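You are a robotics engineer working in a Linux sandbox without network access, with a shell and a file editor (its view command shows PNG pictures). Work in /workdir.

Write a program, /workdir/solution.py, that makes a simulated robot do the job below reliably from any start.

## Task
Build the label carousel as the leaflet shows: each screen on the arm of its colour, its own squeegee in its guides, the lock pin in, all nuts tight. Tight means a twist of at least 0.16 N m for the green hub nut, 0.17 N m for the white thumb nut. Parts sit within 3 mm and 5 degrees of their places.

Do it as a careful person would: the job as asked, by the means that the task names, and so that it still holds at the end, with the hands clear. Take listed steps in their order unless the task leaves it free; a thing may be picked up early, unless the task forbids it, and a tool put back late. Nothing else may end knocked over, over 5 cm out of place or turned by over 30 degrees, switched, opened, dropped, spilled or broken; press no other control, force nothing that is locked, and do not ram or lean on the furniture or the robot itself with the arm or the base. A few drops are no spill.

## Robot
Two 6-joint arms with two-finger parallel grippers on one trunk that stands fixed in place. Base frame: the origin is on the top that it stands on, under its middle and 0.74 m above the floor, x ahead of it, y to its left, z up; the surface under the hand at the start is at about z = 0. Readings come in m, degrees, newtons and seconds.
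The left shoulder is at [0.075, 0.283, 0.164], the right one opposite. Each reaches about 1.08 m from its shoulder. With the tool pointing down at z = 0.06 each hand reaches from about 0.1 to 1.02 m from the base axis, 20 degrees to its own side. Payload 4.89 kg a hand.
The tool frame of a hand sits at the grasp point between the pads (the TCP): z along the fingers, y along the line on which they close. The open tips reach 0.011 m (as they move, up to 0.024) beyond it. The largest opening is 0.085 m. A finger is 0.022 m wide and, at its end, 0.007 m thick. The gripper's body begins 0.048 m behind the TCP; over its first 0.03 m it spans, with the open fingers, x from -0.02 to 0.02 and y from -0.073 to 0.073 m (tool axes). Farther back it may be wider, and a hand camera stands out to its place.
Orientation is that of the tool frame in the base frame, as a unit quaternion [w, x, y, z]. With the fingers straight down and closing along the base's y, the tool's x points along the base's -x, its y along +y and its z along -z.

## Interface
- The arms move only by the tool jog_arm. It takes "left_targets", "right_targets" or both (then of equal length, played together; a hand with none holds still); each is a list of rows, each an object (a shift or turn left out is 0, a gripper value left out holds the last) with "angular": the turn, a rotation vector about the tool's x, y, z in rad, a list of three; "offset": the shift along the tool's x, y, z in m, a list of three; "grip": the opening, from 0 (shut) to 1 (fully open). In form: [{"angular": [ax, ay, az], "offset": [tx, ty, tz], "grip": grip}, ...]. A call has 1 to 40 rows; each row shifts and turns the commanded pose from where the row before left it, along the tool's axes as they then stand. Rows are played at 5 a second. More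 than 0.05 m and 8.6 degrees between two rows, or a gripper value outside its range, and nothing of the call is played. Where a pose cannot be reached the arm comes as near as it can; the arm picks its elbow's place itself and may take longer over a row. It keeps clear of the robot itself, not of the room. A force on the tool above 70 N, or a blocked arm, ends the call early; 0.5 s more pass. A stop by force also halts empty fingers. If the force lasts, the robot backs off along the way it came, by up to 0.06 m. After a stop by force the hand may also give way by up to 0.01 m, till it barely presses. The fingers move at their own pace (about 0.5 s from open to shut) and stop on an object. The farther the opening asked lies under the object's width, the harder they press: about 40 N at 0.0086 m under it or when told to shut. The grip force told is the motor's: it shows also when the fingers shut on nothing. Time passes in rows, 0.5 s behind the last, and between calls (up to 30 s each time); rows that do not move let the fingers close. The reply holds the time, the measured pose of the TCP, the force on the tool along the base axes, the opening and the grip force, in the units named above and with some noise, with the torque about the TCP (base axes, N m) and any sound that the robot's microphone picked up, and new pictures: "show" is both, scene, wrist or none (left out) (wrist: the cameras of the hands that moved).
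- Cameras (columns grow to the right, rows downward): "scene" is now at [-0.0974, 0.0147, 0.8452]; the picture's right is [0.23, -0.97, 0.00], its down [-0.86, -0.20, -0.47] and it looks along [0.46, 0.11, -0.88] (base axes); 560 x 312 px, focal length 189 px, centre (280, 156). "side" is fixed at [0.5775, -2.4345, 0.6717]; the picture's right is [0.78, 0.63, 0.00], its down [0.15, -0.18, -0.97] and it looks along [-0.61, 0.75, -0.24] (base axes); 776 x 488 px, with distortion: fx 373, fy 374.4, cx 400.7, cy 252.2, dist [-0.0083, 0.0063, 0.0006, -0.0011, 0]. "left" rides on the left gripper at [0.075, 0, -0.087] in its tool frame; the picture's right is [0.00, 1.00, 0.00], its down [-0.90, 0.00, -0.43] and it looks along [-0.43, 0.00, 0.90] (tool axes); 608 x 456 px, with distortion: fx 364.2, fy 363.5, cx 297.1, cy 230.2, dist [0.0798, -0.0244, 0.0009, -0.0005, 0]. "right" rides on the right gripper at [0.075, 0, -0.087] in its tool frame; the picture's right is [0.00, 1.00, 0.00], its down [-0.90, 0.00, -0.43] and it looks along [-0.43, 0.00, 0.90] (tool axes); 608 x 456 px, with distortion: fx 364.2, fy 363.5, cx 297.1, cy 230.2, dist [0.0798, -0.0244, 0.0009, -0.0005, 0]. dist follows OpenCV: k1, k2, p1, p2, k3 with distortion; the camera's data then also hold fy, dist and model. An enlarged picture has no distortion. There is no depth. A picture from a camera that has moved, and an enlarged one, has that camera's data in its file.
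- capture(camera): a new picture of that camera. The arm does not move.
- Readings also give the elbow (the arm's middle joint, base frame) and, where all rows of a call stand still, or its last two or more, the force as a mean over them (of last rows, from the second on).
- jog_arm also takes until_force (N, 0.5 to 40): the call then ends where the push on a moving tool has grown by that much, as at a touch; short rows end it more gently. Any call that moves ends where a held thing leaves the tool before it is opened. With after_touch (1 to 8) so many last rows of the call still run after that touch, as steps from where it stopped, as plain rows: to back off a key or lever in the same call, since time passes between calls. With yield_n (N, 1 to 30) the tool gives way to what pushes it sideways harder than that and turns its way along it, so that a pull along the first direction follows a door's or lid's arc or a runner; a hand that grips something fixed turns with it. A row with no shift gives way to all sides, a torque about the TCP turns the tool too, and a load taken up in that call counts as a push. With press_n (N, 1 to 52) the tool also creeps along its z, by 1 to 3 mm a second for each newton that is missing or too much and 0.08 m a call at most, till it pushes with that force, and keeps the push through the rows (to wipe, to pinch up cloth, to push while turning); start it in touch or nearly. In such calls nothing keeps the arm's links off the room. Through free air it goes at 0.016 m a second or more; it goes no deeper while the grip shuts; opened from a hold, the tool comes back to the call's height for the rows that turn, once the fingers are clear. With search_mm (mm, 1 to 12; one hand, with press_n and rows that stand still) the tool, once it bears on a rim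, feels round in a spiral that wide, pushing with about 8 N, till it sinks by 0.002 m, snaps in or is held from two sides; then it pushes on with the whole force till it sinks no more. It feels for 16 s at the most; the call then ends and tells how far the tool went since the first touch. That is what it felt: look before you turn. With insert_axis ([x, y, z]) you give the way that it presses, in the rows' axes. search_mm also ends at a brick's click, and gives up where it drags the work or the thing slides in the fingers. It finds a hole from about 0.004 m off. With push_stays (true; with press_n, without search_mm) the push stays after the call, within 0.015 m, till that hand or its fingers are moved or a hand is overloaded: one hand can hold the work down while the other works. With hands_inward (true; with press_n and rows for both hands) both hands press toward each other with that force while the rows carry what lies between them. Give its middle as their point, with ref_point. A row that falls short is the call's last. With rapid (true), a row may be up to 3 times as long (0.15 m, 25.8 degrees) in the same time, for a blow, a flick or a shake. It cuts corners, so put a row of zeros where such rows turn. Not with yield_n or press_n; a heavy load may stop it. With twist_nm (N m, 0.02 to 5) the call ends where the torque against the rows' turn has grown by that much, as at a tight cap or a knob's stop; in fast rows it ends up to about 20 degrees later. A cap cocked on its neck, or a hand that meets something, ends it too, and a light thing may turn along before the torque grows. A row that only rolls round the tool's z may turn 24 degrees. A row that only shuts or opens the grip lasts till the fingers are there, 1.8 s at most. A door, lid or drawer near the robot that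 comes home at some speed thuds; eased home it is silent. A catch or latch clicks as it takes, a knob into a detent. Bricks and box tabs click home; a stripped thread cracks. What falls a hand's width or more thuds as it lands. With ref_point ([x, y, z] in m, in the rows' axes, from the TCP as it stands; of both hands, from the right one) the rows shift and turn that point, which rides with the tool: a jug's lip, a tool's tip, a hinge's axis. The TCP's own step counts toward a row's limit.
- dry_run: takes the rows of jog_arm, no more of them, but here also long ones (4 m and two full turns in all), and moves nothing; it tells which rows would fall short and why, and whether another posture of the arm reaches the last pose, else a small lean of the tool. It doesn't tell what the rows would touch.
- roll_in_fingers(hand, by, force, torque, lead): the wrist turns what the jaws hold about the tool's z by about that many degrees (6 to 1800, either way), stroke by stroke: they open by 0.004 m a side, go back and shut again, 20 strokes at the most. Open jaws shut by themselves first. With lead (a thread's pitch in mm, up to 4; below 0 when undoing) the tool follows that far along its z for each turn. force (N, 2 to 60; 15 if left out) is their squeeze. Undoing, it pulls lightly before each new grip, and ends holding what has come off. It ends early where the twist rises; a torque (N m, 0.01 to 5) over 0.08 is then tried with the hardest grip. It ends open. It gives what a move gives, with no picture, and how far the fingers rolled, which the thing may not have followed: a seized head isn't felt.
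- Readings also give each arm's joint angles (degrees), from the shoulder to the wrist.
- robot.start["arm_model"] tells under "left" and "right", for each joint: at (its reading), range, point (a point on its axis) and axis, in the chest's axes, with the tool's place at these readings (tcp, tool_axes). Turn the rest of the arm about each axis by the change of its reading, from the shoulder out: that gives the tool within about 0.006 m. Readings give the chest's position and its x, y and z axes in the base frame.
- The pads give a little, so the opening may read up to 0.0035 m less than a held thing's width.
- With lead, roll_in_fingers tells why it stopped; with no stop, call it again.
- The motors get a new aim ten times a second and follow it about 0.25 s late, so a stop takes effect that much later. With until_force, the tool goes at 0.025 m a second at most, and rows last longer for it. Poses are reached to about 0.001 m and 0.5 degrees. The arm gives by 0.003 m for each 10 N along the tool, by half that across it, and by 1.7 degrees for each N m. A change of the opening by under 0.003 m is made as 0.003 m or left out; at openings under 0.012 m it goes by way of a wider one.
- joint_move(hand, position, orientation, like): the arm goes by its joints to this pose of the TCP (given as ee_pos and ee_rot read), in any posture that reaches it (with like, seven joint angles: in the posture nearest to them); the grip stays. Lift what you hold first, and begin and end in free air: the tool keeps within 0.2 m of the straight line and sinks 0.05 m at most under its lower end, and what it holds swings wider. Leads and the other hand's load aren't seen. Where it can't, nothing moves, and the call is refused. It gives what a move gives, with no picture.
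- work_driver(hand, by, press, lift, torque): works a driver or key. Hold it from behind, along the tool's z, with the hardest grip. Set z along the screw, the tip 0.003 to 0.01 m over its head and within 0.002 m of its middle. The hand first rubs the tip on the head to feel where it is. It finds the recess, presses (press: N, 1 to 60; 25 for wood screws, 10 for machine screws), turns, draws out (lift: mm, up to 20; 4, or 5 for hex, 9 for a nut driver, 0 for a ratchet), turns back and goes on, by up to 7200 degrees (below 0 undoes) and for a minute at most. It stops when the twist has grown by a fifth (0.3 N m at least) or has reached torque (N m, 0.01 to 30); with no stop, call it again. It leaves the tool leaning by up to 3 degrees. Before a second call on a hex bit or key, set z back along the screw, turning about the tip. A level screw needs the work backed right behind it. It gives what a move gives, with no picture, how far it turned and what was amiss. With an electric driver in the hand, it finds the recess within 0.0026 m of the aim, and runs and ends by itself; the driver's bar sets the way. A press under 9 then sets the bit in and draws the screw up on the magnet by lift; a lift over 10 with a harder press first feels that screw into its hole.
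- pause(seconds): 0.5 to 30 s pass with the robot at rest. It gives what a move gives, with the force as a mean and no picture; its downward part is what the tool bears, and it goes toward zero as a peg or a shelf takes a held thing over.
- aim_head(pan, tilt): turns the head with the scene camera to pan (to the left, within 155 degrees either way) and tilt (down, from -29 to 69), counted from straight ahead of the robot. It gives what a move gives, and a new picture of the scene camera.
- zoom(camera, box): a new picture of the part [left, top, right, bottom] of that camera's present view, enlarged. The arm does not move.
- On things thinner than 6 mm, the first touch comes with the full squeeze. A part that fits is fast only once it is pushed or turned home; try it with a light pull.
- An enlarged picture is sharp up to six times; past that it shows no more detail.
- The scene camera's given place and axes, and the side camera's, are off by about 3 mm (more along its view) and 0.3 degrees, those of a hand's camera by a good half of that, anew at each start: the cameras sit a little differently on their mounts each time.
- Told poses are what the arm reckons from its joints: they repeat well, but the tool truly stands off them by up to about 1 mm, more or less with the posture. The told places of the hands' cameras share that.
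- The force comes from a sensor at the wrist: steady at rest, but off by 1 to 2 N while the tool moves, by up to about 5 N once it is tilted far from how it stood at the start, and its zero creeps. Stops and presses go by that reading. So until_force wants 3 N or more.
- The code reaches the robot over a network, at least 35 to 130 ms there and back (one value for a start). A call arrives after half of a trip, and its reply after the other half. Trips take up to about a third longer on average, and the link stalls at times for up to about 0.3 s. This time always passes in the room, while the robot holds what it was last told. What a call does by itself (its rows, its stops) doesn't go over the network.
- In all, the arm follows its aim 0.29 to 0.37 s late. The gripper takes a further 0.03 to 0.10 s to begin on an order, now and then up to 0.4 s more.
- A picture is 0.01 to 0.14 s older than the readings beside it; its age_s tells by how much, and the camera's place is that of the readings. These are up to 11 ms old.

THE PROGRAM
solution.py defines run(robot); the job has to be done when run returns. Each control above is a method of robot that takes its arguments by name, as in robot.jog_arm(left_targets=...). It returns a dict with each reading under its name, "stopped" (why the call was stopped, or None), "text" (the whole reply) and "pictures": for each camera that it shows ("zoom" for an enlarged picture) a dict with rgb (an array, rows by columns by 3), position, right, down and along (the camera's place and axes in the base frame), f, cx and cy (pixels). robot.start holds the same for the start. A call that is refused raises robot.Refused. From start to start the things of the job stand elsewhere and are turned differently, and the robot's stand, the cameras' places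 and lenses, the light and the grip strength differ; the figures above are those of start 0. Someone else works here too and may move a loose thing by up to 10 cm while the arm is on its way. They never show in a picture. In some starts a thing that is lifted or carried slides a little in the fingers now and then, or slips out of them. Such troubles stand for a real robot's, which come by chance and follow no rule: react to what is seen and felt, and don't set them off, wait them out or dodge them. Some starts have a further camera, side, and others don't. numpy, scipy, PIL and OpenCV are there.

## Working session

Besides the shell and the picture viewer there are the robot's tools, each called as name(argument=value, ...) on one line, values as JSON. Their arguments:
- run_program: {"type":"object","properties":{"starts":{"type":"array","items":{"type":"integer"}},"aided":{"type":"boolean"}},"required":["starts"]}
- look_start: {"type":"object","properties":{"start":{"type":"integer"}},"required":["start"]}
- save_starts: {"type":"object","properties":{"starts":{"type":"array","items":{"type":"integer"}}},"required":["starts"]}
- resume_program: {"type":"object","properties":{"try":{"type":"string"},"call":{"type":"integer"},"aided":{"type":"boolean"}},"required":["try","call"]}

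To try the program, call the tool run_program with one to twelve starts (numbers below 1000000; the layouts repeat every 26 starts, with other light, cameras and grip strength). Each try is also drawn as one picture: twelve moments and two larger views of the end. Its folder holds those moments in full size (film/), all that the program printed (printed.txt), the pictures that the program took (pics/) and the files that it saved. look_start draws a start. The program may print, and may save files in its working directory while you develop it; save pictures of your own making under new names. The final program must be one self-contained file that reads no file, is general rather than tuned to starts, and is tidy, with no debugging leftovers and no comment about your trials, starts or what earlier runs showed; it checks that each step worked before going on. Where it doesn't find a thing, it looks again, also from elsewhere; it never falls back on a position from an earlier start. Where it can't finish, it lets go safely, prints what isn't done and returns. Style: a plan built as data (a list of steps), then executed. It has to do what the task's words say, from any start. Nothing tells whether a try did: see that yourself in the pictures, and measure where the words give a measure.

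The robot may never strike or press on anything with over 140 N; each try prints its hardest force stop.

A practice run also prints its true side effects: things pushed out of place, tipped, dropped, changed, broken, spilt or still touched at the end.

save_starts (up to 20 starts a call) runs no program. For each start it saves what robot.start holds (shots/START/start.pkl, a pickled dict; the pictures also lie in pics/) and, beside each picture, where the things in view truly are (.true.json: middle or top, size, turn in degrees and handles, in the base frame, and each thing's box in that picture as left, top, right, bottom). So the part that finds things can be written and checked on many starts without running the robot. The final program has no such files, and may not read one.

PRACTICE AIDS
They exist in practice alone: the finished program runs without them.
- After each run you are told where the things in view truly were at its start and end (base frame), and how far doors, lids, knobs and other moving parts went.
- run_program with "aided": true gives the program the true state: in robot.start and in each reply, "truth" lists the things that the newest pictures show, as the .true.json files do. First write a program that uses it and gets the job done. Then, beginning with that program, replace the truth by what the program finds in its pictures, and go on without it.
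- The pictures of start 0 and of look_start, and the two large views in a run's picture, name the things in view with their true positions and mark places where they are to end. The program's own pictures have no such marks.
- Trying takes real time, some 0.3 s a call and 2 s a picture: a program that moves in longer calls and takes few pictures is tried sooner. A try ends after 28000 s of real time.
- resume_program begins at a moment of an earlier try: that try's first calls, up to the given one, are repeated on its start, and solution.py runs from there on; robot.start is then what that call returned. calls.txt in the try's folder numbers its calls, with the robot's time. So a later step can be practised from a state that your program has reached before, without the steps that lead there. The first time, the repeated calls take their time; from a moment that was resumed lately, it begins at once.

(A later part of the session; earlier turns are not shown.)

```bash
cd /workdir; cat src/10_shapes.py src/15_kit.py src/30_vision.py src/35_find.py
```

```text
# ---------------------------------------------------------------- shapes

Solid = namedtuple("Solid", "round centre half colour trust")


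def box(x0, x1, y0, y1, z0, z1, colour=None, trust=1.0):
    """A box, in mm.  One without height is a mark on a face; trust weighs its edges."""
    low, high = np.array([x0, y0, z0]) * MM, np.array([x1, y1, z1]) * MM
    return Solid(False, (low + high) / 2, np.abs(high - low) / 2, colour, trust)


def disc(x, y, radius, z0, z1, colour=None, trust=1.0):
    """An upright cylinder, in mm.  One without height is a mark or the mouth of a hole."""
    centre = np.array([x, y, (z0 + z1) / 2]) * MM
    return Solid(True, centre, np.array([radius, radius, (z1 - z0) / 2]) * MM, colour, trust)


def quarter_turned(solid, quarters):
    """The solid after so many quarter turns about the z axis."""
    rotation = turn("z", quarters * np.pi / 2)[:3, :3].round()
    return solid._replace(centre=rotation @ solid.centre, half=np.abs(rotation @ solid.half))


def rim(solid, height, spacing):
    """Points, tangents and outward normals round a solid at one height."""
    if solid.round:
        count = max(20, int(2 * np.pi * solid.half[0] / spacing))
        angle = (np.arange(count) + 0.5) * 2 * np.pi / count
        out = np.c_[np.cos(angle), np.sin(angle), np.zeros(count)]
        points = out * solid.half[0]
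    else:
        points, out = [], []
        for i, sign in itertools.product((0, 1), (-1, 1)):
            count = max(2, int(2 * solid.half[1 - i] / spacing))
            side = np.zeros((count, 3))
            side[:, 1 - i] = ((np.arange(count) + 0.5) / count * 2 - 1) * solid.half[1 - i]
            side[:, i] = sign * solid.half[i]
            points.append(side)
            out.append(np.tile(np.eye(3)[i] * sign, (count, 1)))
        points, out = np.vstack(points), np.vstack(out)
    return points + [*solid.centre[:2], height], np.cross(UP, out), out


class Shape:
    """A rigid thing made of solids, in its own frame."""

    def __init__(self, solids, spacing=1.5 * MM):
        self.solids, self.spacing = solids, spacing
        self.bodies = [s for s in solids if s.half[2] > 0]
        self.centres = np.array([s.centre for s in self.bodies])
        self.halves = np.array([s.half for s in self.bodies])
        self.rounds = np.array([s.round for s in self.bodies])
        self.low = (self.centres - self.halves).min(0)
        self.high = (self.centres + self.halves).max(0)
        self.middle = (self.low + self.high) / 2
        self.radius = float(norm(self.high - self.middle))
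        self.corners = np.array(list(itertools.product(*zip(self.low, self.high))))
        self.paint = {}  # for each colour, points on the top faces that show it
        for number, solid in enumerate(solids):
            if solid.colour:
                earlier = self.paint.get(solid.colour, np.zeros((0, 3)))
                self.paint[solid.colour] = np.vstack([earlier, self._open_face(solid, solids[number + 1:])])

    @staticmethod
    def _open_face(solid, others):
        """Points on a solid's top that none of the others stands on."""
        grid = np.array(list(itertools.product(np.linspace(-0.9, 0.9, 11), np.linspace(-0.9, 0.9, 11), [1])))
        points = solid.centre + solid.half * (grid[norm(grid[:, :2]) < 0.92] if solid.round else grid)
        for other in others:
            if abs(other.centre[2] - other.half[2] - solid.centre[2] - solid.half[2]) < MM:
                gap = np.abs(points - other.centre)[:, :2] / (other.half[:2] + 0.4 * MM)
                points = points[(norm(gap) if other.round else gap.max(1)) > 1]
        return points

    def distances(self, points):
        """Signed distance of each body (first axis) from each point."""
        column = (-1,) + (1,) * (np.ndim(points) - 1)
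        x, y, z = (np.abs(points[..., i] - self.centres[:, i].reshape(column)) for i in range(3))
        x[self.rounds] = np.sqrt(x[self.rounds] ** 2 + y[self.rounds] ** 2)
        y[self.rounds] = -1.0
        x, y, z = (offset - half.reshape(column) for offset, half in zip((x, y, z), self.halves.T))
        outside = np.sqrt(np.maximum(x, 0) ** 2 + np.maximum(y, 0) ** 2 + np.maximum(z, 0) ** 2)
        return outside + np.minimum(np.maximum(np.maximum(x, y), z), 0)

    def distance(self, points):
        return self.distances(points).min(0)

    def hides(self, eye, points, slack=0.3 * MM):
        """Which points lie behind or inside a body, seen from the eye."""
        start = eye - self.centres
        way = (points - eye)[:, None, :] + 1e-12
        half = self.halves - slack
        a, b = (-half - start) / way, (half - start) / way
        near, far = np.minimum(a, b), np.maximum(a, b)
        speed = (way[..., :2] ** 2).sum(-1)
        closest = -(way[..., :2] * start[:, :2]).sum(-1) / speed
        inside = closest ** 2 - ((start[:, :2] ** 2).sum(-1) - half[:, 0] ** 2) / speed
        chord = np.where(inside > 0, np.sqrt(np.abs(inside)), -1.0)
        enter = np.where(self.rounds, closest - chord, near[..., :2].max(-1))
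        leave = np.where(self.rounds, closest + chord, far[..., :2].min(-1))
        enter, leave = np.maximum(enter, near[..., 2]), np.minimum(leave, far[..., 2])
        return ((enter < leave) & (enter < 1) & (leave > 0)).any(-1)

    def edges(self, eye):
        """Rows of point, tangent, trust and solid number for the edges seen from the eye."""
        rows = []
        for number, s in enumerate(self.solids):
            if s.trust == 0:
                continue
            bottom, top = s.centre[2] - s.half[2], s.centre[2] + s.half[2]
            lines = [(*rim(s, top, self.spacing), s.trust)]
            if top > bottom:
                lines.append((*rim(s, bottom, self.spacing), s.trust * 0.3))
                lines += [(*line, s.trust * 0.7) for line in self._uprights(s, eye, bottom, top)]
            for points, tangents, out, trust in lines:
                free = ~self._buried(s, points + 0.3 * MM * (out - UP))
                rows.append(np.c_[points, tangents, np.tile([trust, number], (len(points), 1))][free])
        rows = np.vstack(rows)
        return rows[~self.hides(eye, rows[:, :3])]

    def _uprights(self, solid, eye, bottom, top):
        """The vertical edges of a box, or the outline of a cylinder's wall."""
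        if solid.round:
            toward = eye[:2] - solid.centre[:2]
            if norm(toward) < 1.5 * solid.half[0]:
                return
            bearing, spread = np.arctan2(*toward[::-1]), np.arccos(solid.half[0] / norm(toward))
            outs = [(np.cos(bearing + s), np.sin(bearing + s), 0) for s in (-spread, spread)]
        else:
            outs = [(x, y, 0) for x in (-1, 1) for y in (-1, 1)]
        count = max(2, int((top - bottom) / self.spacing))
        heights = bottom + (np.arange(count) + 0.5) / count * (top - bottom)
        for out in np.array(outs):
            foot = solid.centre * [1, 1, 0] + out * solid.half
            yield foot + heights[:, None] * UP, np.tile(UP, (count, 1)), out

    def _buried(self, solid, points):
        """Which points lie in another body of the solid's colour, so that no edge shows."""
        alike = np.array([b is not solid and b.colour == solid.colour for b in self.bodies])
        if solid.half[2] == 0 or not alike.any():
            return np.zeros(len(points), bool)
        return self.distances(points)[alike].min(0) < 0


# ---------------------------------------------------------------- the kit

# A place for the pads: its point on the resting part, the lowest the tips may go and the width (in mm),
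# the hand's heading and its leans from the vertical (in degrees), and how much it is disliked.
Grip = namedtuple("Grip", "x y floor width heading leans cost", defaults=(0, (0, 12, 24, 36), 0.0))
SPARE = 1.0  # a grip that is disliked this much serves only to get a part out of an awkward place
# A way to lie on the bench: the part's pose over a level frame, the height at which it is
# searched for, how many turns look the same (0: all) and where it can be gripped.
Rest = namedtuple("Rest", "pose level symmetry grips")
Kind = namedtuple("Kind", "shape symmetry rests")


def spare(x, y, floor, width, heading=0):
    return Grip(x, y, floor, width, heading, (0, 15, 30, 43, 55), SPARE)


def upright(solids, level, symmetry, grips, spacing=1.5):
    return Kind(Shape(solids, spacing * MM), symmetry, [Rest(np.eye(4), level * MM, symmetry, grips)])


def washer(radius, colour):
    solids = [disc(0, 0, radius, 0, 8, colour), disc(0, 0, 6.4, 8, 8)]
    grips = [Grip(0, 0, 1.5, 2 * radius, 0, (0, 12, 24)), spare(0, 0, 1.5, 2 * radius)]
    return upright(solids, 8, 0, grips, spacing=1)


def knurled_nut(radius, neck, insert, bore, colour):
    solids = [disc(0, 0, neck, 0, 5, colour, 0.3), disc(0, 0, radius - 0.3, 5, 14.1, colour, 0.3),
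              disc(0, 0, insert, 15, 15, "brass", 2), disc(0, 0, bore, 15, 15, "dark", 2)]
    return upright(solids, 15, 0, [Grip(0, 0, 4.5, 2 * radius), spare(0, 0, 2, 2 * radius)], spacing=1)


def screen(colour):
    """A screen, with its origin where the spindle will be."""
    solids = [box(31, 78, -12, 12, 0, 16, colour), box(78, 87, -42, 42, 0, 16, "wood"),
              box(169, 178, -42, 42, 0, 16, "wood"), box(87, 169, -42, -33, 0, 16, "wood"),
              box(87, 169, 33, 42, 0, 16, "wood"), box(86, 170, -34, 34, 0, 2, trust=0),
              disc(40, 0, 3.35, 16, 16, trust=2), disc(60, 0, 3.35, 16, 16, trust=2)]
    solids += [box(x - 1.5, x + 1.5, side * 22, side * 33, 16, 27, trust=0.3)
               for x in (153.2, 167.8) for side in (-1, 1)]
    grips = [Grip(x, 0, 3, 24, 0, cost=cost) for x, cost in ((63, 0), (55, 0.2), (46, 0.5))]
    grips += [spare(x, 0, 3, 24) for x in (42, 62)] + [spare(116, y, 5, 9) for y in (-37.5, 37.5)]
    return upright(solids, 16, 1, grips, spacing=2)


def squeegee(colour):
    """A squeegee stands in its rack; one that has fallen lies on its face."""
    shape = Shape([box(-2, 2, -25, 25, 30, 44, colour, 0), box(-5, 5, -31.5, 31.5, 10, 54),
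                   box(-2.5, 2.5, -31.5, 31.5, 0, 10, trust=0)])
    lying = Rest(shift(z=5 * MM) @ turn("y", np.pi / 2), 10 * MM, 1,
                 [Grip(40, 0, 1.5, 63, 0, (45, 54)), spare(32, 0, 1.5, 63)])
    return Kind(shape, 2, [Rest(np.eye(4), 54 * MM, 2, [Grip(0, 0, 38, 10, 90)]), lying])


COLOURS = ("yellow", "red", "blue", "black")  # the rotor's arms, a quarter turn apart
LOCK = 25.5  # x and y of the lock pin's hole, in the rotor and in the base

BASE = upright(
    [box(-50, 172, -50, 50, 0, 9, "slate", 0.4), box(98, 158, -13, 13, 9, 45.5, "slate", 0.4),
     disc(0, 0, 15, 9, 46, "slate"), disc(0, 0, 6, 46, 79.5), disc(0, 0, 4, 79.5, 93, trust=0.5),
     disc(0, 0, 3, 94.5, 94.5), disc(LOCK, LOCK, 7, 9, 53, "slate"), disc(LOCK, LOCK, 3.4, 53, 53, trust=2),
     disc(108, 0, 3, 45.5, 53), disc(148, 0, 3, 45.5, 53)],
    9, 1, [Grip(110, 0, 20, 26, 0)], spacing=2)
ROTOR = upright(
    [disc(0, 0, 48, 0, 8, "metal", 0.4), disc(0, 0, 12, 8, 20, "metal"), disc(0, 0, 6.25, 20, 20, trust=2),
     disc(LOCK, LOCK, 3.45, 8, 8, "dark", 2)]
    + [quarter_turned(solid, k) for k, colour in enumerate(COLOURS) for solid in (
        box(30, 77, -15, 15, 0, 8, "metal"), box(15, 30, -9, 9, 8, 8, colour), box(66, 75, -13, 13, 8, 8, colour),
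        disc(40, 0, 3, 8, 24, trust=0.4), disc(60, 0, 3, 8, 33, trust=0.4))],
    8, 1, [Grip(0, 0, 9.5, 23, 22.5 + 45 * k, (0, 12, 24)) for k in range(4)], spacing=2)
PLATEN = upright([box(-40, 40, -28, 28, 0, 12, "white"), disc(-20, 0, 3.5, 12, 12, trust=2),
                  disc(20, 0, 3.5, 12, 12, trust=2)],
                 12, 2, [Grip(0, 0, 2, 56), spare(0, 0, 2, 80, 90), *(spare(x, 0, 2, 56) for x in (-26, 0, 26))])
PIN = Kind(
    Shape([disc(0, 0, 5, 4, 9, "orange", 0), disc(0, 0, 7, 0, 16, trust=0.5), disc(0, 0, 7, 0, 0, trust=1.5),
           disc(0, 0, 6, 16, 17, trust=0.5), disc(0, 0, 3, -17, 0, trust=0.6), disc(0, 0, 1.9, -19, -17, trust=0),
           disc(0, 0, 1.9, -19, -19)], MM),
    0, [Rest(shift(z=7 * MM) @ turn("y", -np.pi / 2), 7 * MM, 1,
             [Grip(-12, 0, 1.5, 14, 0, (0, 24, 45, 54)), *(spare(x, 0, 1.5, 14) for x in (-19, -9, 1)),
              *(spare(1, y, 1.5, 36, 90) for y in (-6, 0, 6))])])
KINDS = {"base": BASE, "rotor": ROTOR, "platen": PLATEN, "lock pin": PIN,
         "bearing ring": washer(16, "brass"), "collar": washer(13, "white"),
         "hub nut": knurled_nut(17, 9, 6.4, 4.25, "green"), "thumb nut": knurled_nut(12, 8, 5.4, 3.25, "white"),
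         **{f"{colour} screen": screen(colour) for colour in COLOURS},
         **{f"{colour} squeegee": squeegee(colour) for colour in COLOURS}}

# The work place, in the frame of the squeegee rack, which is screwed to the bench.
SLOTS = (-51, -17, 17, 51)
RACK = upright([box(x - 5, x + 5, -31.5, 31.5, 28, 60, colour)
                for x, colour in zip(SLOTS, ("red", "black", "yellow", "blue"))], 60, 1, [])
BENCH = (-557 * MM, 290 * MM), (-200 * MM, 600 * MM)  # x and y range in which parts can lie
MAT = (-430 * MM, 90 * MM), (-60 * MM, 540 * MM)  # and in which they may be laid down
TABLE = Shape([box(-1500, 1500, -1500, 1500, -100, 0)])
CLUTTER = Shape([box(-1500, 1500, -1500, 1500, -100, 40)])  # loose parts anywhere stay below this
WALLS = Shape([box(-1500, 500, 617, 900, -100, 1500), box(303, 600, -1500, 900, -100, 1500),
               box(-305, -205, 596, 620, 400, 505)])  # left wall, front wall, light switch
FIXTURES = [Shape([solid]) for solid in (
    box(-72, 72, -36, 36, 0, 28),  # the rack
    box(-126, -74, 374, 398, 0, 18),  # the pin's stand
    box(-161, -7, -198, -55, 0, 30),  # the neighbouring kit: tubes, starters, feet, box
    box(-220, -166, -600, -192, 0, 60), box(-274, -250, -600, -178, 0, 28), box(-145, 45, -750, -218, 0, 60))]
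LEAFLET = Shape([box(152 * k / 10, 192, -210, 210, 0, 26.5 * (k + 1)) for k in range(10)])
LEAFLET_STAND, OTHER_LEAFLET = flat(94 * MM, 279 * MM), flat(94 * MM, -376 * MM)  # this kit's one stands loose
PAGE, PAGE_SLOPE = Shape([box(0, 300, -210, 210, -1, 0)], 4 * MM), turn("y", -60 * DEG)
# ---------------------------------------------------------------- measuring by edges

class View:
    """A picture without distortion and the pose of the camera that took it."""

    def __init__(self, picture, mount=np.eye(4)):
        self.rgb, self.f = picture["rgb"], picture["f"]
        self.centre = np.array([picture["cx"], picture["cy"]], float)
        self.size = np.array(self.rgb.shape[1::-1])
        self.told = shift(*picture["position"])
        axes = np.c_[picture["right"], picture["down"], picture["along"]]
        self.told[:3, :3] = Rotation.from_matrix(axes).as_matrix()
        self.pose = self.told @ mount
        self.tone = cv2.GaussianBlur(np.sqrt(self.rgb.astype(np.float32) / 255 + 0.02), (0, 0), 0.8)
        self.blockers = []

    @property
    def eye(self):
        return self.pose[:3, 3]

    def project(self, points):
        """Pixels and depths of points."""
        local = apply(inverse(self.pose), points)
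        depth = np.maximum(local[..., 2], 1e-3)
        return local[..., :2] / depth[..., None] * self.f + self.centre, depth

    def sample(self, image, pixels):
        pixels = pixels.astype(np.float32)
        return cv2.remap(image, pixels[..., 0], pixels[..., 1], cv2.INTER_LINEAR,
                         borderMode=cv2.BORDER_REPLICATE)

    def sees(self, points, others=(), border=4):
        """Which points are in the picture and hidden by none of the (shape, pose) others."""
        pixels, _ = self.project(points)
        seen = ((pixels > border) & (pixels < self.size - 1 - border)).all(-1)
        for shape, pose in (*self.blockers, *others):
            if seen.any():
                back = inverse(pose)
                seen[seen] = ~shape.hides(apply(back, self.eye), apply(back, points[seen]))
        return seen


Matches = namedtuple("Matches", "points normals gaps weights trust numbers pixel")


def match_edges(view, shape, pose, reach, others=()):
    """Look across each visible edge of the shape, up to reach, for the edge in the picture.

    Each match says how far (gaps) a model point is from the found edge, along a normal.
    """
    rows = shape.edges(apply(inverse(pose), view.eye))
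    points, tangents = apply(pose, rows[:, :3]), rows[:, 3:6] @ pose[:3, :3].T
    rays = unit(points - view.eye)
    normals = np.cross(rays, tangents)
    keep = (norm(normals) > 0.25) & view.sees(points, others)
    if keep.sum() < 8:
        return None
    rows, points, normals, rays = rows[keep], points[keep], unit(normals[keep]), rays[keep]
    pixel = float(np.median(view.project(points)[1])) / view.f
    step = max(0.5 * pixel, reach / 25)
    count = int(np.ceil(max(reach, 2 * pixel) / step))
    across = np.arange(-count - 2, count + 3) * step
    along = np.cross(normals, rays) * max(pixel, 0.25 * MM)
    profile = sum(view.sample(view.tone, view.project(
        (points + k * along)[:, None] + across[:, None] * normals[:, None])[0]) for k in (-1, 0, 1)) / 3
    slope = norm(profile[:, 2:] - profile[:, :-2]) * pixel / (2 * step)
    left, middle, right = slope[:, :-2], slope[:, 1:-1], slope[:, 2:]
    places = across[2:-2]
    merit = np.where((middle >= left) & (middle > right), np.sqrt(middle), 0)
    best = (merit * np.exp(-(places / (count * step)) ** 2)).argmax(1)
    left, middle, right, merit = (a[np.arange(len(best)), best] for a in (left, middle, right, merit))
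    bend = np.minimum(left - 2 * middle + right, -1e-9)
    gaps = places[best] + step * np.clip(0.5 * (left - right) / bend, -0.5, 0.5)
    weights = np.clip((merit ** 2 - 0.004) / 0.016, 0, 1)
    return Matches(points, normals, gaps, weights, rows[:, 6], rows[:, 7].astype(int), pixel)


def inliers(matches, width):
    """Robust weights: one for a match that fits, zero beyond the width."""
    width = max(width, 1.5 * matches.pixel)
    return matches.weights * np.clip(1 - (matches.gaps / width) ** 2, 0, 1) ** 2


def leverage(matches, frame):
    """How the gaps close under a small twist of the given frame."""
    arms = np.cross(matches.points - frame[:3, 3], matches.normals)
    return np.c_[matches.normals @ frame[:3, :3], arms @ frame[:3, :3]]


Fit = namedtuple("Fit", "pose score count")
STANDING = np.array([10 * MM, 10 * MM, 0.3 * MM, 0.15 * DEG, 0.15 * DEG, 15 * DEG])  # how far a pose may be off


def narrowing(reach):
    """Search widths for the rounds of a fit."""
    return np.geomspace(reach, 0.5 * MM, 8)


def add_evidence(normal, matches, jacobian, reach):
    """Add a picture's matches to the normal equations, kept as one wide matrix."""
    weights = inliers(matches, 1.5 * reach) * matches.trust / max(0.7 * MM, 2 * matches.pixel) ** 2
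    normal += (jacobian * weights[:, None]).T @ np.c_[jacobian, matches.gaps]


def agreement(views, shape, pose, others=()):
    """The share of the shape's visible edges that the pictures confirm, and how many those are."""
    found = [m for m in (match_edges(view, shape, pose, MM, others) for view in views) if m]
    confirmed = sum(inliers(m, max(0.8 * MM, 2 * m.pixel)) @ m.trust for m in found)
    return Fit(pose, confirmed / sum(m.trust.sum() for m in found) if found else 0.0, confirmed)


def fit(views, shape, pose, reach, spread=STANDING, frame=None, others=()):
    """Move a shape until its edges meet those in the pictures; it may twist by about spread in the frame."""
    frame = shift(*apply(pose, shape.middle)) if frame is None else frame
    within, moved = inverse(frame) @ pose, np.zeros(6)
    for width in narrowing(reach):
        normal = np.c_[np.diag(spread ** -2), -moved * spread ** -2]
        for view in views:
            matches = match_edges(view, shape, frame @ twist(moved) @ within, width, others)
            if matches:
                add_evidence(normal, matches, leverage(matches, frame @ twist(moved)), width)
        moved += np.linalg.solve(normal[:, :6], normal[:, 6])
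    return agreement(views, shape, frame @ twist(moved) @ within, others)


def best_fit(views, shape, pose, spread=STANDING, frame=None, others=()):
    """Fit a shape from its supposed pose and, while the match is poor, from poses round that."""
    frame = shift(*apply(pose, shape.middle)) if frame is None else frame
    best = fit(views, shape, pose, 2.5 * MM, spread, frame, others)
    steps = np.r_[[4 * MM] * 3, [min(3.5 * MM / shape.radius, 12 * DEG)] * 3]
    for times, axis in itertools.product((1, -1, 2, -2, 3, -3), range(6)):
        if best.score > 0.8:
            break
        if abs(times) * steps[axis] < 2.5 * spread[axis]:
            start = frame @ twist(np.eye(6)[axis] * times * steps) @ inverse(frame) @ pose
            found = fit(views, shape, start, 2.5 * MM, spread, frame, others)
            if found.score > best.score + 0.02 and found.count > best.count:
                best = found
    return best


def calibrate(views, shape, pose):
    """From views of one standing thing, find how the camera truly sits on its mount."""
    alone = [best_fit([view], shape, pose, np.r_[STANDING[:2], 3 * MM, STANDING[3:]]) for view in views]
    rows = [np.c_[-view.told[:3, :3], np.eye(3, 2), (found.pose - pose)[:3, 3]] * found.score ** 4
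            for view, found in zip(views, alone)]
    rows = np.vstack([*rows, 0.05 * np.eye(5, 6)])
    guess = np.linalg.lstsq(rows[:, :5], rows[:, 5], rcond=None)[0]  # the shifts of the camera and of the thing
    pose = shift(*guess[3:]) @ pose
    spread, moved = np.r_[[2 * MM] * 3, [0.25 * DEG] * 3, STANDING], np.r_[guess[:3], np.zeros(9)]
    for width in np.repeat(narrowing(3 * MM), 2):
        normal = np.c_[np.diag(spread ** -2), -moved * spread ** -2]
        frame = pose @ twist(moved[6:])
        for view in views:
            view.pose = view.told @ twist(moved[:6])
            matches = match_edges(view, shape, frame, width)
            if matches:
                add_evidence(normal, matches, np.c_[-leverage(matches, view.pose), leverage(matches, frame)], width)
        moved += np.linalg.solve(normal[:, :12], normal[:, 12])
    return twist(moved[:6]), agreement(views, shape, pose @ twist(moved[6:]))


# ---------------------------------------------------------------- finding things

# For each colour: log(red / green), log(blue / green) and log(brightness), then how far each may be off.
PALETTE = {"white": (0.02, -0.1, 5.2, 0.15, 0.18, 0.5), "metal": (0.02, -0.16, 4.6, 0.15, 0.2, 0.6),
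           "slate": (-0.03, -0.04, 4.3, 0.15, 0.22, 0.6), "black": (0.03, -0.1, 3.65, 0.17, 0.22, 0.5),
           "yellow": (0.19, -1.3, 4.55, 0.16, 0.7, 0.5), "red": (0.95, -0.2, 4.1, 0.4, 0.25, 0.5),
           "blue": (-0.37, 0.42, 4.25, 0.25, 0.27, 0.5), "green": (-0.55, -0.5, 4.1, 0.3, 0.3, 0.5),
           "orange": (0.53, -0.8, 4.3, 0.2, 0.5, 0.5), "wood": (0.2, -0.42, 4.7, 0.15, 0.22, 0.5),
           "brass": (0.22, -0.95, 4.3, 0.2, 0.65, 1.0), "dark": (0.2, -0.5, 3.2, 0.6, 0.9, 1.1)}


def tints(samples):
    """The colour of picture samples (..., samples, 3) in the terms of the palette."""
    red, green, blue = np.moveaxis(np.log(np.median(samples, -2) + 8.0), -1, 0)
    return np.stack([red - green, blue - green, (red + green + blue) / 3], -1)


def colour_error(view, shape, pose, others=()):
    """How unlike the shape's colours the picture is, whatever the light; up to 1 is a match."""
    seen = {}
    for colour, points in shape.paint.items():
        points = apply(pose, points)
        points = points[view.sees(points, others)]
        if len(points) > 3:
            seen[colour] = tints(view.sample(view.rgb, view.project(points[None])[0])[0])
    if shape.solids[0].colour not in seen:
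        return np.inf
    expected = np.array([PALETTE[colour] for colour in seen])
    errors = np.array(list(seen.values())) - expected[:, :3]
    errors[:, 2] -= np.average(errors[:, 2], weights=expected[:, 5] ** -2)
    return float(np.abs(errors / expected[:, 3:]).max())


def hue_errors(view, shape, poses):
    """How unlike the shape's first colour the picture is, for each of many poses."""
    colour = shape.solids[0].colour
    points, expected = shape.paint[colour], np.array(PALETTE[colour])
    points = points[::len(points) // 15 + 1] @ poses[:, :3, :3].transpose(0, 2, 1) + poses[:, None, :3, 3]
    return np.abs((tints(view.sample(view.rgb, view.project(points)[0])) - expected[:3]) / expected[3:])[:, :2].max(1)


def edge_field(view, corner, size, cell, level):
    """The picture laid on a level plane, as edge directions (doubled angles) of about unit strength."""
    plane = np.array([[cell, 0, corner[0]], [0, cell, corner[1]], [0, 0, level], [0, 0, 1]])
    lens = np.array([[view.f, 0, view.centre[0]], [0, view.f, view.centre[1]], [0, 0, 1]])
    warp = lens @ (inverse(view.pose) @ plane)[:3]
    pixel = (view.eye[2] - level) / view.f
    tone = cv2.GaussianBlur(view.tone, (0, 0), max(0.3, 0.5 * cell / pixel))
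    laid = cv2.warpPerspective(tone, warp, size, flags=cv2.INTER_LINEAR | cv2.WARP_INVERSE_MAP,
                               borderValue=(np.nan,) * 3)
    slope = np.nan_to_num(cv2.Sobel(laid, -1, 1, 0, scale=1 / 8) + 1j * cv2.Sobel(laid, -1, 0, 1, scale=1 / 8))
    return ((slope ** 2).sum(-1) / ((np.abs(slope) ** 2).sum(-1) + 0.02 ** 2)).astype(np.complex64)


def candidates(view, shape, rest, low, high, count):
    """The poses between low and high in which the resting shape's outline and colour show best."""
    rows = shape.edges(apply(inverse(rest.pose), 50 * UP))
    points, tangents = apply(rest.pose, rows[:, :3]), rows[:, 3:6] @ rest.pose[:3, :3].T
    keep = np.abs(points[:, 2] - rest.level) < 7.5 * MM
    middle = complex(*apply(rest.pose, shape.middle)[:2])
    places = points[keep, :2] @ [1, 1j] - middle
    normals = -(tangents[keep, :2] @ [1, 1j]) ** 2 * np.sqrt(rows[keep, 6])
    extent = np.abs(places).max()
    cell = np.clip(extent / 16, 0.9 * MM, 2.6 * MM)
    corner = low - extent
    size = [fft.next_fast_len(int(length / cell) + 2) for length in high - low + 2 * extent]
    spectrum = fft.fft2(edge_field(view, corner, size, cell, rest.level))
    turns = int(2 * np.pi * extent / (1.7 * cell) / rest.symmetry) if rest.symmetry else 1
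    peaks = []
    for yaw in np.arange(turns) * 2 * np.pi / turns / max(rest.symmetry, 1):
        turned = places * np.exp(1j * yaw) / cell
        template = np.zeros(size[::-1], np.complex64)
        np.add.at(template, (np.rint(turned.imag).astype(int), np.rint(turned.real).astype(int)),
                  normals * np.exp(2j * yaw) / np.abs(normals).sum())
        scores = np.ascontiguousarray(fft.ifft2(spectrum * fft.fft2(template).conj()).real)
        ys, xs = np.nonzero((scores > 0.2) & (scores == cv2.dilate(scores, np.ones((7, 7)))))
        peaks += [(scores[y, x], complex(*corner) + complex(x, y) * cell, yaw) for y, x in zip(ys, xs)]
    peaks = sorted((peak for peak in peaks if low[0] <= peak[1].real <= high[0] and low[1] <= peak[1].imag <= high[1]),
                   key=lambda peak: -peak[0])[:3000]
    if not peaks:
        return []
    centred = shift(-middle.real, -middle.imag) @ rest.pose
    poses = np.array([flat(place.real, place.imag, yaw) @ centred for _, place, yaw in peaks])
    best = []
    for i in np.argsort(0.15 * np.maximum(hue_errors(view, shape, poses), 0.8) - [peak[0] for peak in peaks]):
        if len(best) < count and all(abs(peaks[i][1] - peaks[k][1]) > 0.5 * extent
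                                     or abs(wrap(peaks[i][2] - peaks[k][2])) > 40 * DEG for k in best):
            best.append(i)
    return poses[best]
```

```bash
cd /workdir; cat dev/t6.py dev/all6.sh
```

```text
# offline dry planning over saved survey states (layout numbers): simulates the whole plan without a robot
exec(open('/workdir/dev/map.py').read().split("if __name__=='__main__':\n    ims")[0])
def short(n): return ''.join(x[:3] for x in n.split()).replace('thunut','tn').replace('squ','Q').replace('scr','S')
def dry(job,first=2):
    out=[]
    def fake_aside(part,goals,suits,ghosts):
        w=job.detour(part,goals,suits,ghosts)
        if w is None: raise Trouble(part.name+' cannot be reached')
        out.append('<%s %s%.1f%s>'%(short(part.name),w.arm.side[0],w.cost,'/' if w.grasp.slant else '')); part.pose=w.goal
    job.set_aside=fake_aside; job.search=lambda s:None
    W=[]
    job.take=lambda w:W.append(w)
    def fake_seize(w): out.append('DRAG'+w.arm.side[0]+str(six(inverse(w.part.pose@shift(0.061))@w.goal@shift(0.061)).round()[[0,1,5]])); w.part.pose=w.goal; w.arm.load_pose=np.eye(4)
    job.seize=fake_seize; job.let_go=lambda a:None; job.remeasure=lambda a,p:0
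    for a in job.arms: a.feel=lambda *a:None
    try: job.set_up(PLAN[1]); out.append('h%.2f l%.0f'%(job.hardship(job.part('base').pose),job.leeway(job.part('base').pose)*1e3))
    except Trouble as t: out.append('FAIL site %s'%t); return out
    for step in PLAN[first:]:
        if not any(p.name==step.part for p in job.loose()): continue
        try: job.fetch(step); w=W[-1]
        except Trouble as t: out.append('FAIL %s: %s'%(step.part,t)); break
        if w.cost>1.2: out.append('%s:%s%.1f'%(short(step.part),w.arm.side[0],w.cost))
        w.part.pose=job.target(step); w.part.step=step
        for a in job.arms: a.joints=PARKING[a.side]+(0.3 if a is w.arm else 0)
    return out
def culprit(job,arm,tool,opening,obst):
    q=arm.chain.solve(tool)
    if not np.isfinite(q).all(): return 'noIK'
    if arm.chain.margin(q)[0]<0: return 'range'
    out=[]
    for sh,po in job.surroundings()+obst+[(TABLE,np.eye(4))]:
        sp=job.space(arm,[],opening); sp.obstacles=Space(arm.chain,sp.hand,[(sh,po)],sp.other_arm).obstacles; sp.other_arm=(sp.other_arm[0]+5,sp.other_arm[1])
        c=sp._clearance(q,0)[0]; sp.obstacles=[]
        if c<=0 and c<sp._clearance(q,0)[0]: out.append('%s%.0f'%(([short(k) for k in KINDS if KINDS[k].shape is sh]+[k[:4] for k in ('WALLS','LEAFLET','TABLE') if globals()[k] is sh]+['ROBO']*(sh in ROBOT_FRAME)+['fix'])[0],c*1e3))
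    sp=job.space(arm,[],opening); sp.obstacles=[]; c=sp._clearance(q,0)[0]
    if c<=0: out.append('arms%.0f'%(c*1e3))
    return '+'.join(out) or 'ok'
def why(job,part,poses=None):
    for arm in job.arms:
        r=Counter(culprit(job,arm,p@g.tool,g.width+2*GAP,job.things(part))+'/'+culprit(job,arm,raised(p@g.tool,ABOVE),g.width+2*GAP,job.things(part)) for g in grasps(part.shape,part.rest) for p in (poses or alike(part.pose,part.rest))[::3 if not part.rest.symmetry else 1])
        print('  ',arm.side,dict(sorted(r.items(),key=lambda kv:len(kv[0]))[:24]))
if __name__=='__main__':
  for n in map(int,sys.argv[1:]):
    job=layout(n); t=time.time()
    print(n,' '.join(dry(job)),'%.0fs'%(time.time()-t),flush=True)
#!/bin/bash
# dry-plan layouts on two cores -> /tmp/all6.txt
cd /workdir; L=${@:-$(seq 0 25)}; echo $L | tr ' ' '\n' | OMP_NUM_THREADS=1 OPENBLAS_NUM_THREADS=1 xargs -P2 -n1 timeout 400 python dev/t6.py > /tmp/all6.txt 2>&1; sort -n /tmp/all6.txt
```

```bash
cd /workdir; cat dev/log.py dev/r1.py dev/replay.py dev/ed.py dev/lg.sh dev/build.py; ls dev; ls runs 2>/dev/null | tail -12; ls
```

```text
import pickle,time,traceback,builtins
np.set_printoptions(precision=2,suppress=True,linewidth=220)
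def P(p): return '(%.1f %.1f %.1f yaw %.1f lean %.1f)'%(*(p[:3,3]*1000),yaw_of(p)/DEG,min(lean_of(p),np.pi-lean_of(p))/DEG)
def six(p): return untwist(p)*[1e3,1e3,1e3,57.3,57.3,57.3]
class Spy:
    """counts calls, keeps truth"""
    def __init__(s,robot): s._r=robot; s.start=robot.start; s.n=0; s.truth={}; s.Refused=robot.Refused; s.last=None; s.t=0
    def __getattr__(s,name):
        f=getattr(s._r,name)
        def g(**k):
            r=f(**k); s.n+=1; s.last=r; s.t=r.get('t',s.t)
            for t in r.get('truth',[]) or []:
                if 'centre' in t: s.truth[t['name']]=t
            if name!='zoom':
                x=' | '.join(l for l in r['text'].splitlines() if not l.startswith(('left_','right_','chest','t:','head','Played','played','left joints allow','right joints allow')))
                if r.get('stopped') and 'as much as was asked' in r['stopped']: x='touch'
                if x: log('     >',name,{a:b for a,b in k.items() if 'targets' not in a and 'axis' not in a},x[:400])
            return r
        return g
SPY=[None]; LOOKS=[0]
def log(*a):
    with open('log.txt','a') as f: builtins.print('[%d t%.0f c%.0f]'%(SPY[0].n,SPY[0].t,time.process_time()),*a,file=f)
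def print(*a): builtins.print('[%d]'%SPY[0].n,*a); log('PRINT',*a)
_look=Arm.look
def look(self,points=None):
    v=_look(self,points); v.n=SPY[0].n
    p=dict(SPY[0].last['pictures']['zoom']); p['rgb']=cv2.imencode('.jpg',p['rgb'][...,::-1],[1,97,cv2.IMWRITE_JPEG_SAMPLING_FACTOR,cv2.IMWRITE_JPEG_SAMPLING_FACTOR_444])[1]
    pickle.dump(dict(p=p,mount=self.mount,tool=self.pose,opening=self.opening,side=self.side,truth=SPY[0].last.get('truth'),load=self.load and (self.load.name,self.load_pose)),open('v%03d.pkl'%v.n,'wb'))
    return v
Arm.look=look
def overlay(name,view,shape,pose,others=()):
    im=np.ascontiguousarray(view.rgb[...,::-1]); m=match_edges(view,shape,pose,MM,others)
    if m:
        for Q,w in zip(view.project(m.points)[0],inliers(m,max(0.8*MM,2*m.pixel))):
            cv2.circle(im,tuple(int(round(c*16)) for c in Q),16,(0,255,0) if w>0.4 else (0,0,255),-1,cv2.LINE_AA,4)
    cv2.imwrite('o%03d_%s.jpg'%(view.n,name.replace(' ','_')),im)
def note(self,what,*a):
    if what=='way':
        w=a[0]; log('WAY',w.part.name,w.arm.side,'cost %.2f'%w.cost,'pick',P(w.start@w.grasp.tool),'place',P(w.goal@w.grasp.tool))
    elif what=='held':
        f,arm,v=a; c=arm.pose@shift(z=0.015); log('  held score %.2f n %.0f'%(f.score,f.count),'change in tool',six(inverse(c)@f.pose@inverse(arm.pose@arm.load_pose)@c),'opening %.1f'%(arm.opening*1e3)); overlay('held',v,arm.load.shape,f.pose)
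    elif what=='host':
        f,host,vs=a; log('  host',host.name,'score %.2f n %.0f'%(f.score,f.count),P(f.pose),'change',six(inverse(host.pose)@f.pose),len(vs),'views')
        for v in vs: overlay('host',v,host.shape,f.pose,self.things(host))
    elif what=='lower':
        arm,home=a; log('  lower off',(arm.pose[:3,3]-home[:3,3])*1e3,'F',arm.force,'M',arm.moment,'open %.1f'%(arm.opening*1e3))
    elif what=='placed':
        f,part,v,tg=a; log('  placed',part.name,'score %.2f n %.0f'%(f.score,f.count),P(f.pose),'target',P(tg)); overlay('placed',v,part.shape,f.pose,self.things(part))
    elif what=='home': pickle.dump((a[0],[(x.load and self.parts.index(x.load),x.load_pose,x.grasp) for x in self.arms]),open('home.pkl','wb')); save_state(self,'home')
    else: log(what,*a)
Job.note=note
_conv=convincing
def convincing(view,shape,found,others=()):
    ok=_conv(view,shape,found,others); name=[k for k in KINDS if KINDS[k].shape is shape][0]
    log('  check',name,P(found.pose),'score %.2f n %.0f col %.2f'%(found.score,found.count,colour_error(view,shape,found.pose,others)),'OK' if ok else 'no')
    overlay(name,view,shape,found.pose,others); return ok
_cal=calibrate
def calibrate(views,shape,pose):
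    m,f=_cal(views,shape,pose); log('mount',six(m),'rack',P(f.pose),'score %.2f'%f.score,len(views)); return m,f
def save_state(job,tag):
    pickle.dump(dict(room=job.room,parts=[(p.name,p.pose,p.rest and [r is p.rest for r in KINDS[p.name].rests].index(True),p.step and [s is p.step for s in PLAN].index(True)) for p in job.parts],mounts=[a.mount for a in job.arms],leaflets=job.leaflets,first=job.first_site),open('state_%s.pkl'%tag,'wb')); log('STATE',tag)
def load_state(job,f):
    s=pickle.load(open(f,'rb')); job.room=s['room']; job.leaflets=s.get('leaflets',[LEAFLET_STAND]); job.first_site=s.get('first')
    job.parts=[Part(n,p,None if r is None else KINDS[n].rests[r],None if k is None else PLAN[k]) for n,p,r,k in s['parts']]
    for a,m in zip(job.arms,s['mounts']): a.mount=m
def resumed(robot,start,state=None,call=0):
    """job from a resumed moment"""
    s0=pickle.load(open('/workdir/shots/%d/start.pkl'%(start%26),'rb')); s=dict(robot.start)
    s['arm_model']=s0['arm_model']; s['pictures']=s0['pictures']; s.setdefault('chest position',s0['chest position'])
    robot=SPY[0]=Spy(robot); robot.start=s; robot.n=call
    if 'left_ee_pos' not in s: s.update({k:v for k,v in robot.pause(seconds=0.5).items() if k!='pictures'})
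    job=Job(robot,PLAN)
    if state: load_state(job,'/workdir/runs/'+state)
    return robot,job
def show(arm,what=''): log(what,P(arm.pose),'open %.1f'%(arm.opening*1e3),'F',arm.force,'M',np.round(arm.moment,3).tolist(),'q6 %.0f'%(arm.joints[5]/DEG))
def steps(job,first,last=99):
    try:
        for i,step in enumerate(PLAN):
            if first<=i<=last:
                save_state(job,i)
                if not job.attempt(step): print('FAILED',i,step.part); break
        save_state(job,'end')
    except Exception: print(traceback.format_exc())
def holding(job,run):
    home,loads=pickle.load(open('/workdir/runs/%s/home.pkl'%run,'rb'))
    for a,(k,p,w) in zip(job.arms,loads):
        if k is not None: a.load,a.load_pose,a.grasp=job.parts[k],p,w; return a,home
def run(robot):
    robot=SPY[0]=Spy(robot)
    job=Job(robot,PLAN); steps(job,0); job.attempt(LAST); log('END')
exec(open('/workdir/dev/plan_lib.py').read())
_l=open('/workdir/dev/log.py').read()
exec(_l.split('class Spy')[0]); exec('def load_state'+_l.split('def load_state')[1].split('def resumed')[0]); exec('def overlay'+_l.split('def overlay')[1].split('def note')[0].replace("'o%03d","'/tmp/o%03d"))
def getview(run,n,mount=None):
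    d=load(f'/workdir/runs/{run}/v{n:03d}.pkl'); p=dict(d['p']); p['rgb']=cv2.imdecode(p['rgb'],1)[...,::-1].copy()
    m=mount if mount is not None else d['mount'] if d['mount'] is not None else np.eye(4)
    v=View(p,m); v.blockers=[(finger_shape(d['opening']),d['tool'])]; v.n=n; v.d=d; return v
def numbers(run): return sorted(int(os.path.basename(f)[1:-4]) for f in glob.glob(f'/workdir/runs/{run}/v[0-9]*.pkl'))
def sub(p,old,new):
    p='/workdir/'+p; s=open(p).read(); assert s.count(old)==1,(p,old[:70],s.count(old)); open(p,'w').write(s.replace(old,new))
def between(p,a,b,new):
    p='/workdir/'+p; s=open(p).read(); assert s.count(a)==1,(p,a,s.count(a)); i=s.index(a); j=len(s) if b is None else s.index(b,i); open(p,'w').write(s[:i]+new+s[j:])
#!/bin/bash
# lg.sh run [from] [to]: compact log
grep -v "check.*no$\|joints allow a turn about the tool's z of: \[[-0-9., ]*\]$\|touch$\|mount \[" /workdir/runs/$1*/log.txt | awk -v a=${2:-0} -v b=${3:-99999} '{n=substr($1,2)+0; if(n>=a&&n<=b) print}' | cut -c1-${W:-210}
import glob,sys
src=''.join(open(f).read() for f in sorted(glob.glob('/workdir/src/*.py')))
for f in sys.argv[1:]: src+='\n\n'+open('/workdir/dev/'+f).read()
open('/workdir/solution.py','w').write(src); compile(src,'s','exec'); print(src.count('\n'),'lines')
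all6.sh
base.py
build.py
dims.py
ed.py
kin0.py
lg.sh
lib.py
lint.py
log.py
map.py
mont.py
plan_lib.py
r1.py
r2.py
rect.py
replay.py
states
t1.py
t2.py
t3.py
t4.py
t5.py
t6.py
t7.py
t8.py
truth.py
x.py
018_start49
018_start50
018_start51
019_start58
019_start63
020_start58
021_start53
021_start71
021_start84
021_start89
022_start0
023_start0
dev
pics
runs
shots
solution.py
src
start0
```

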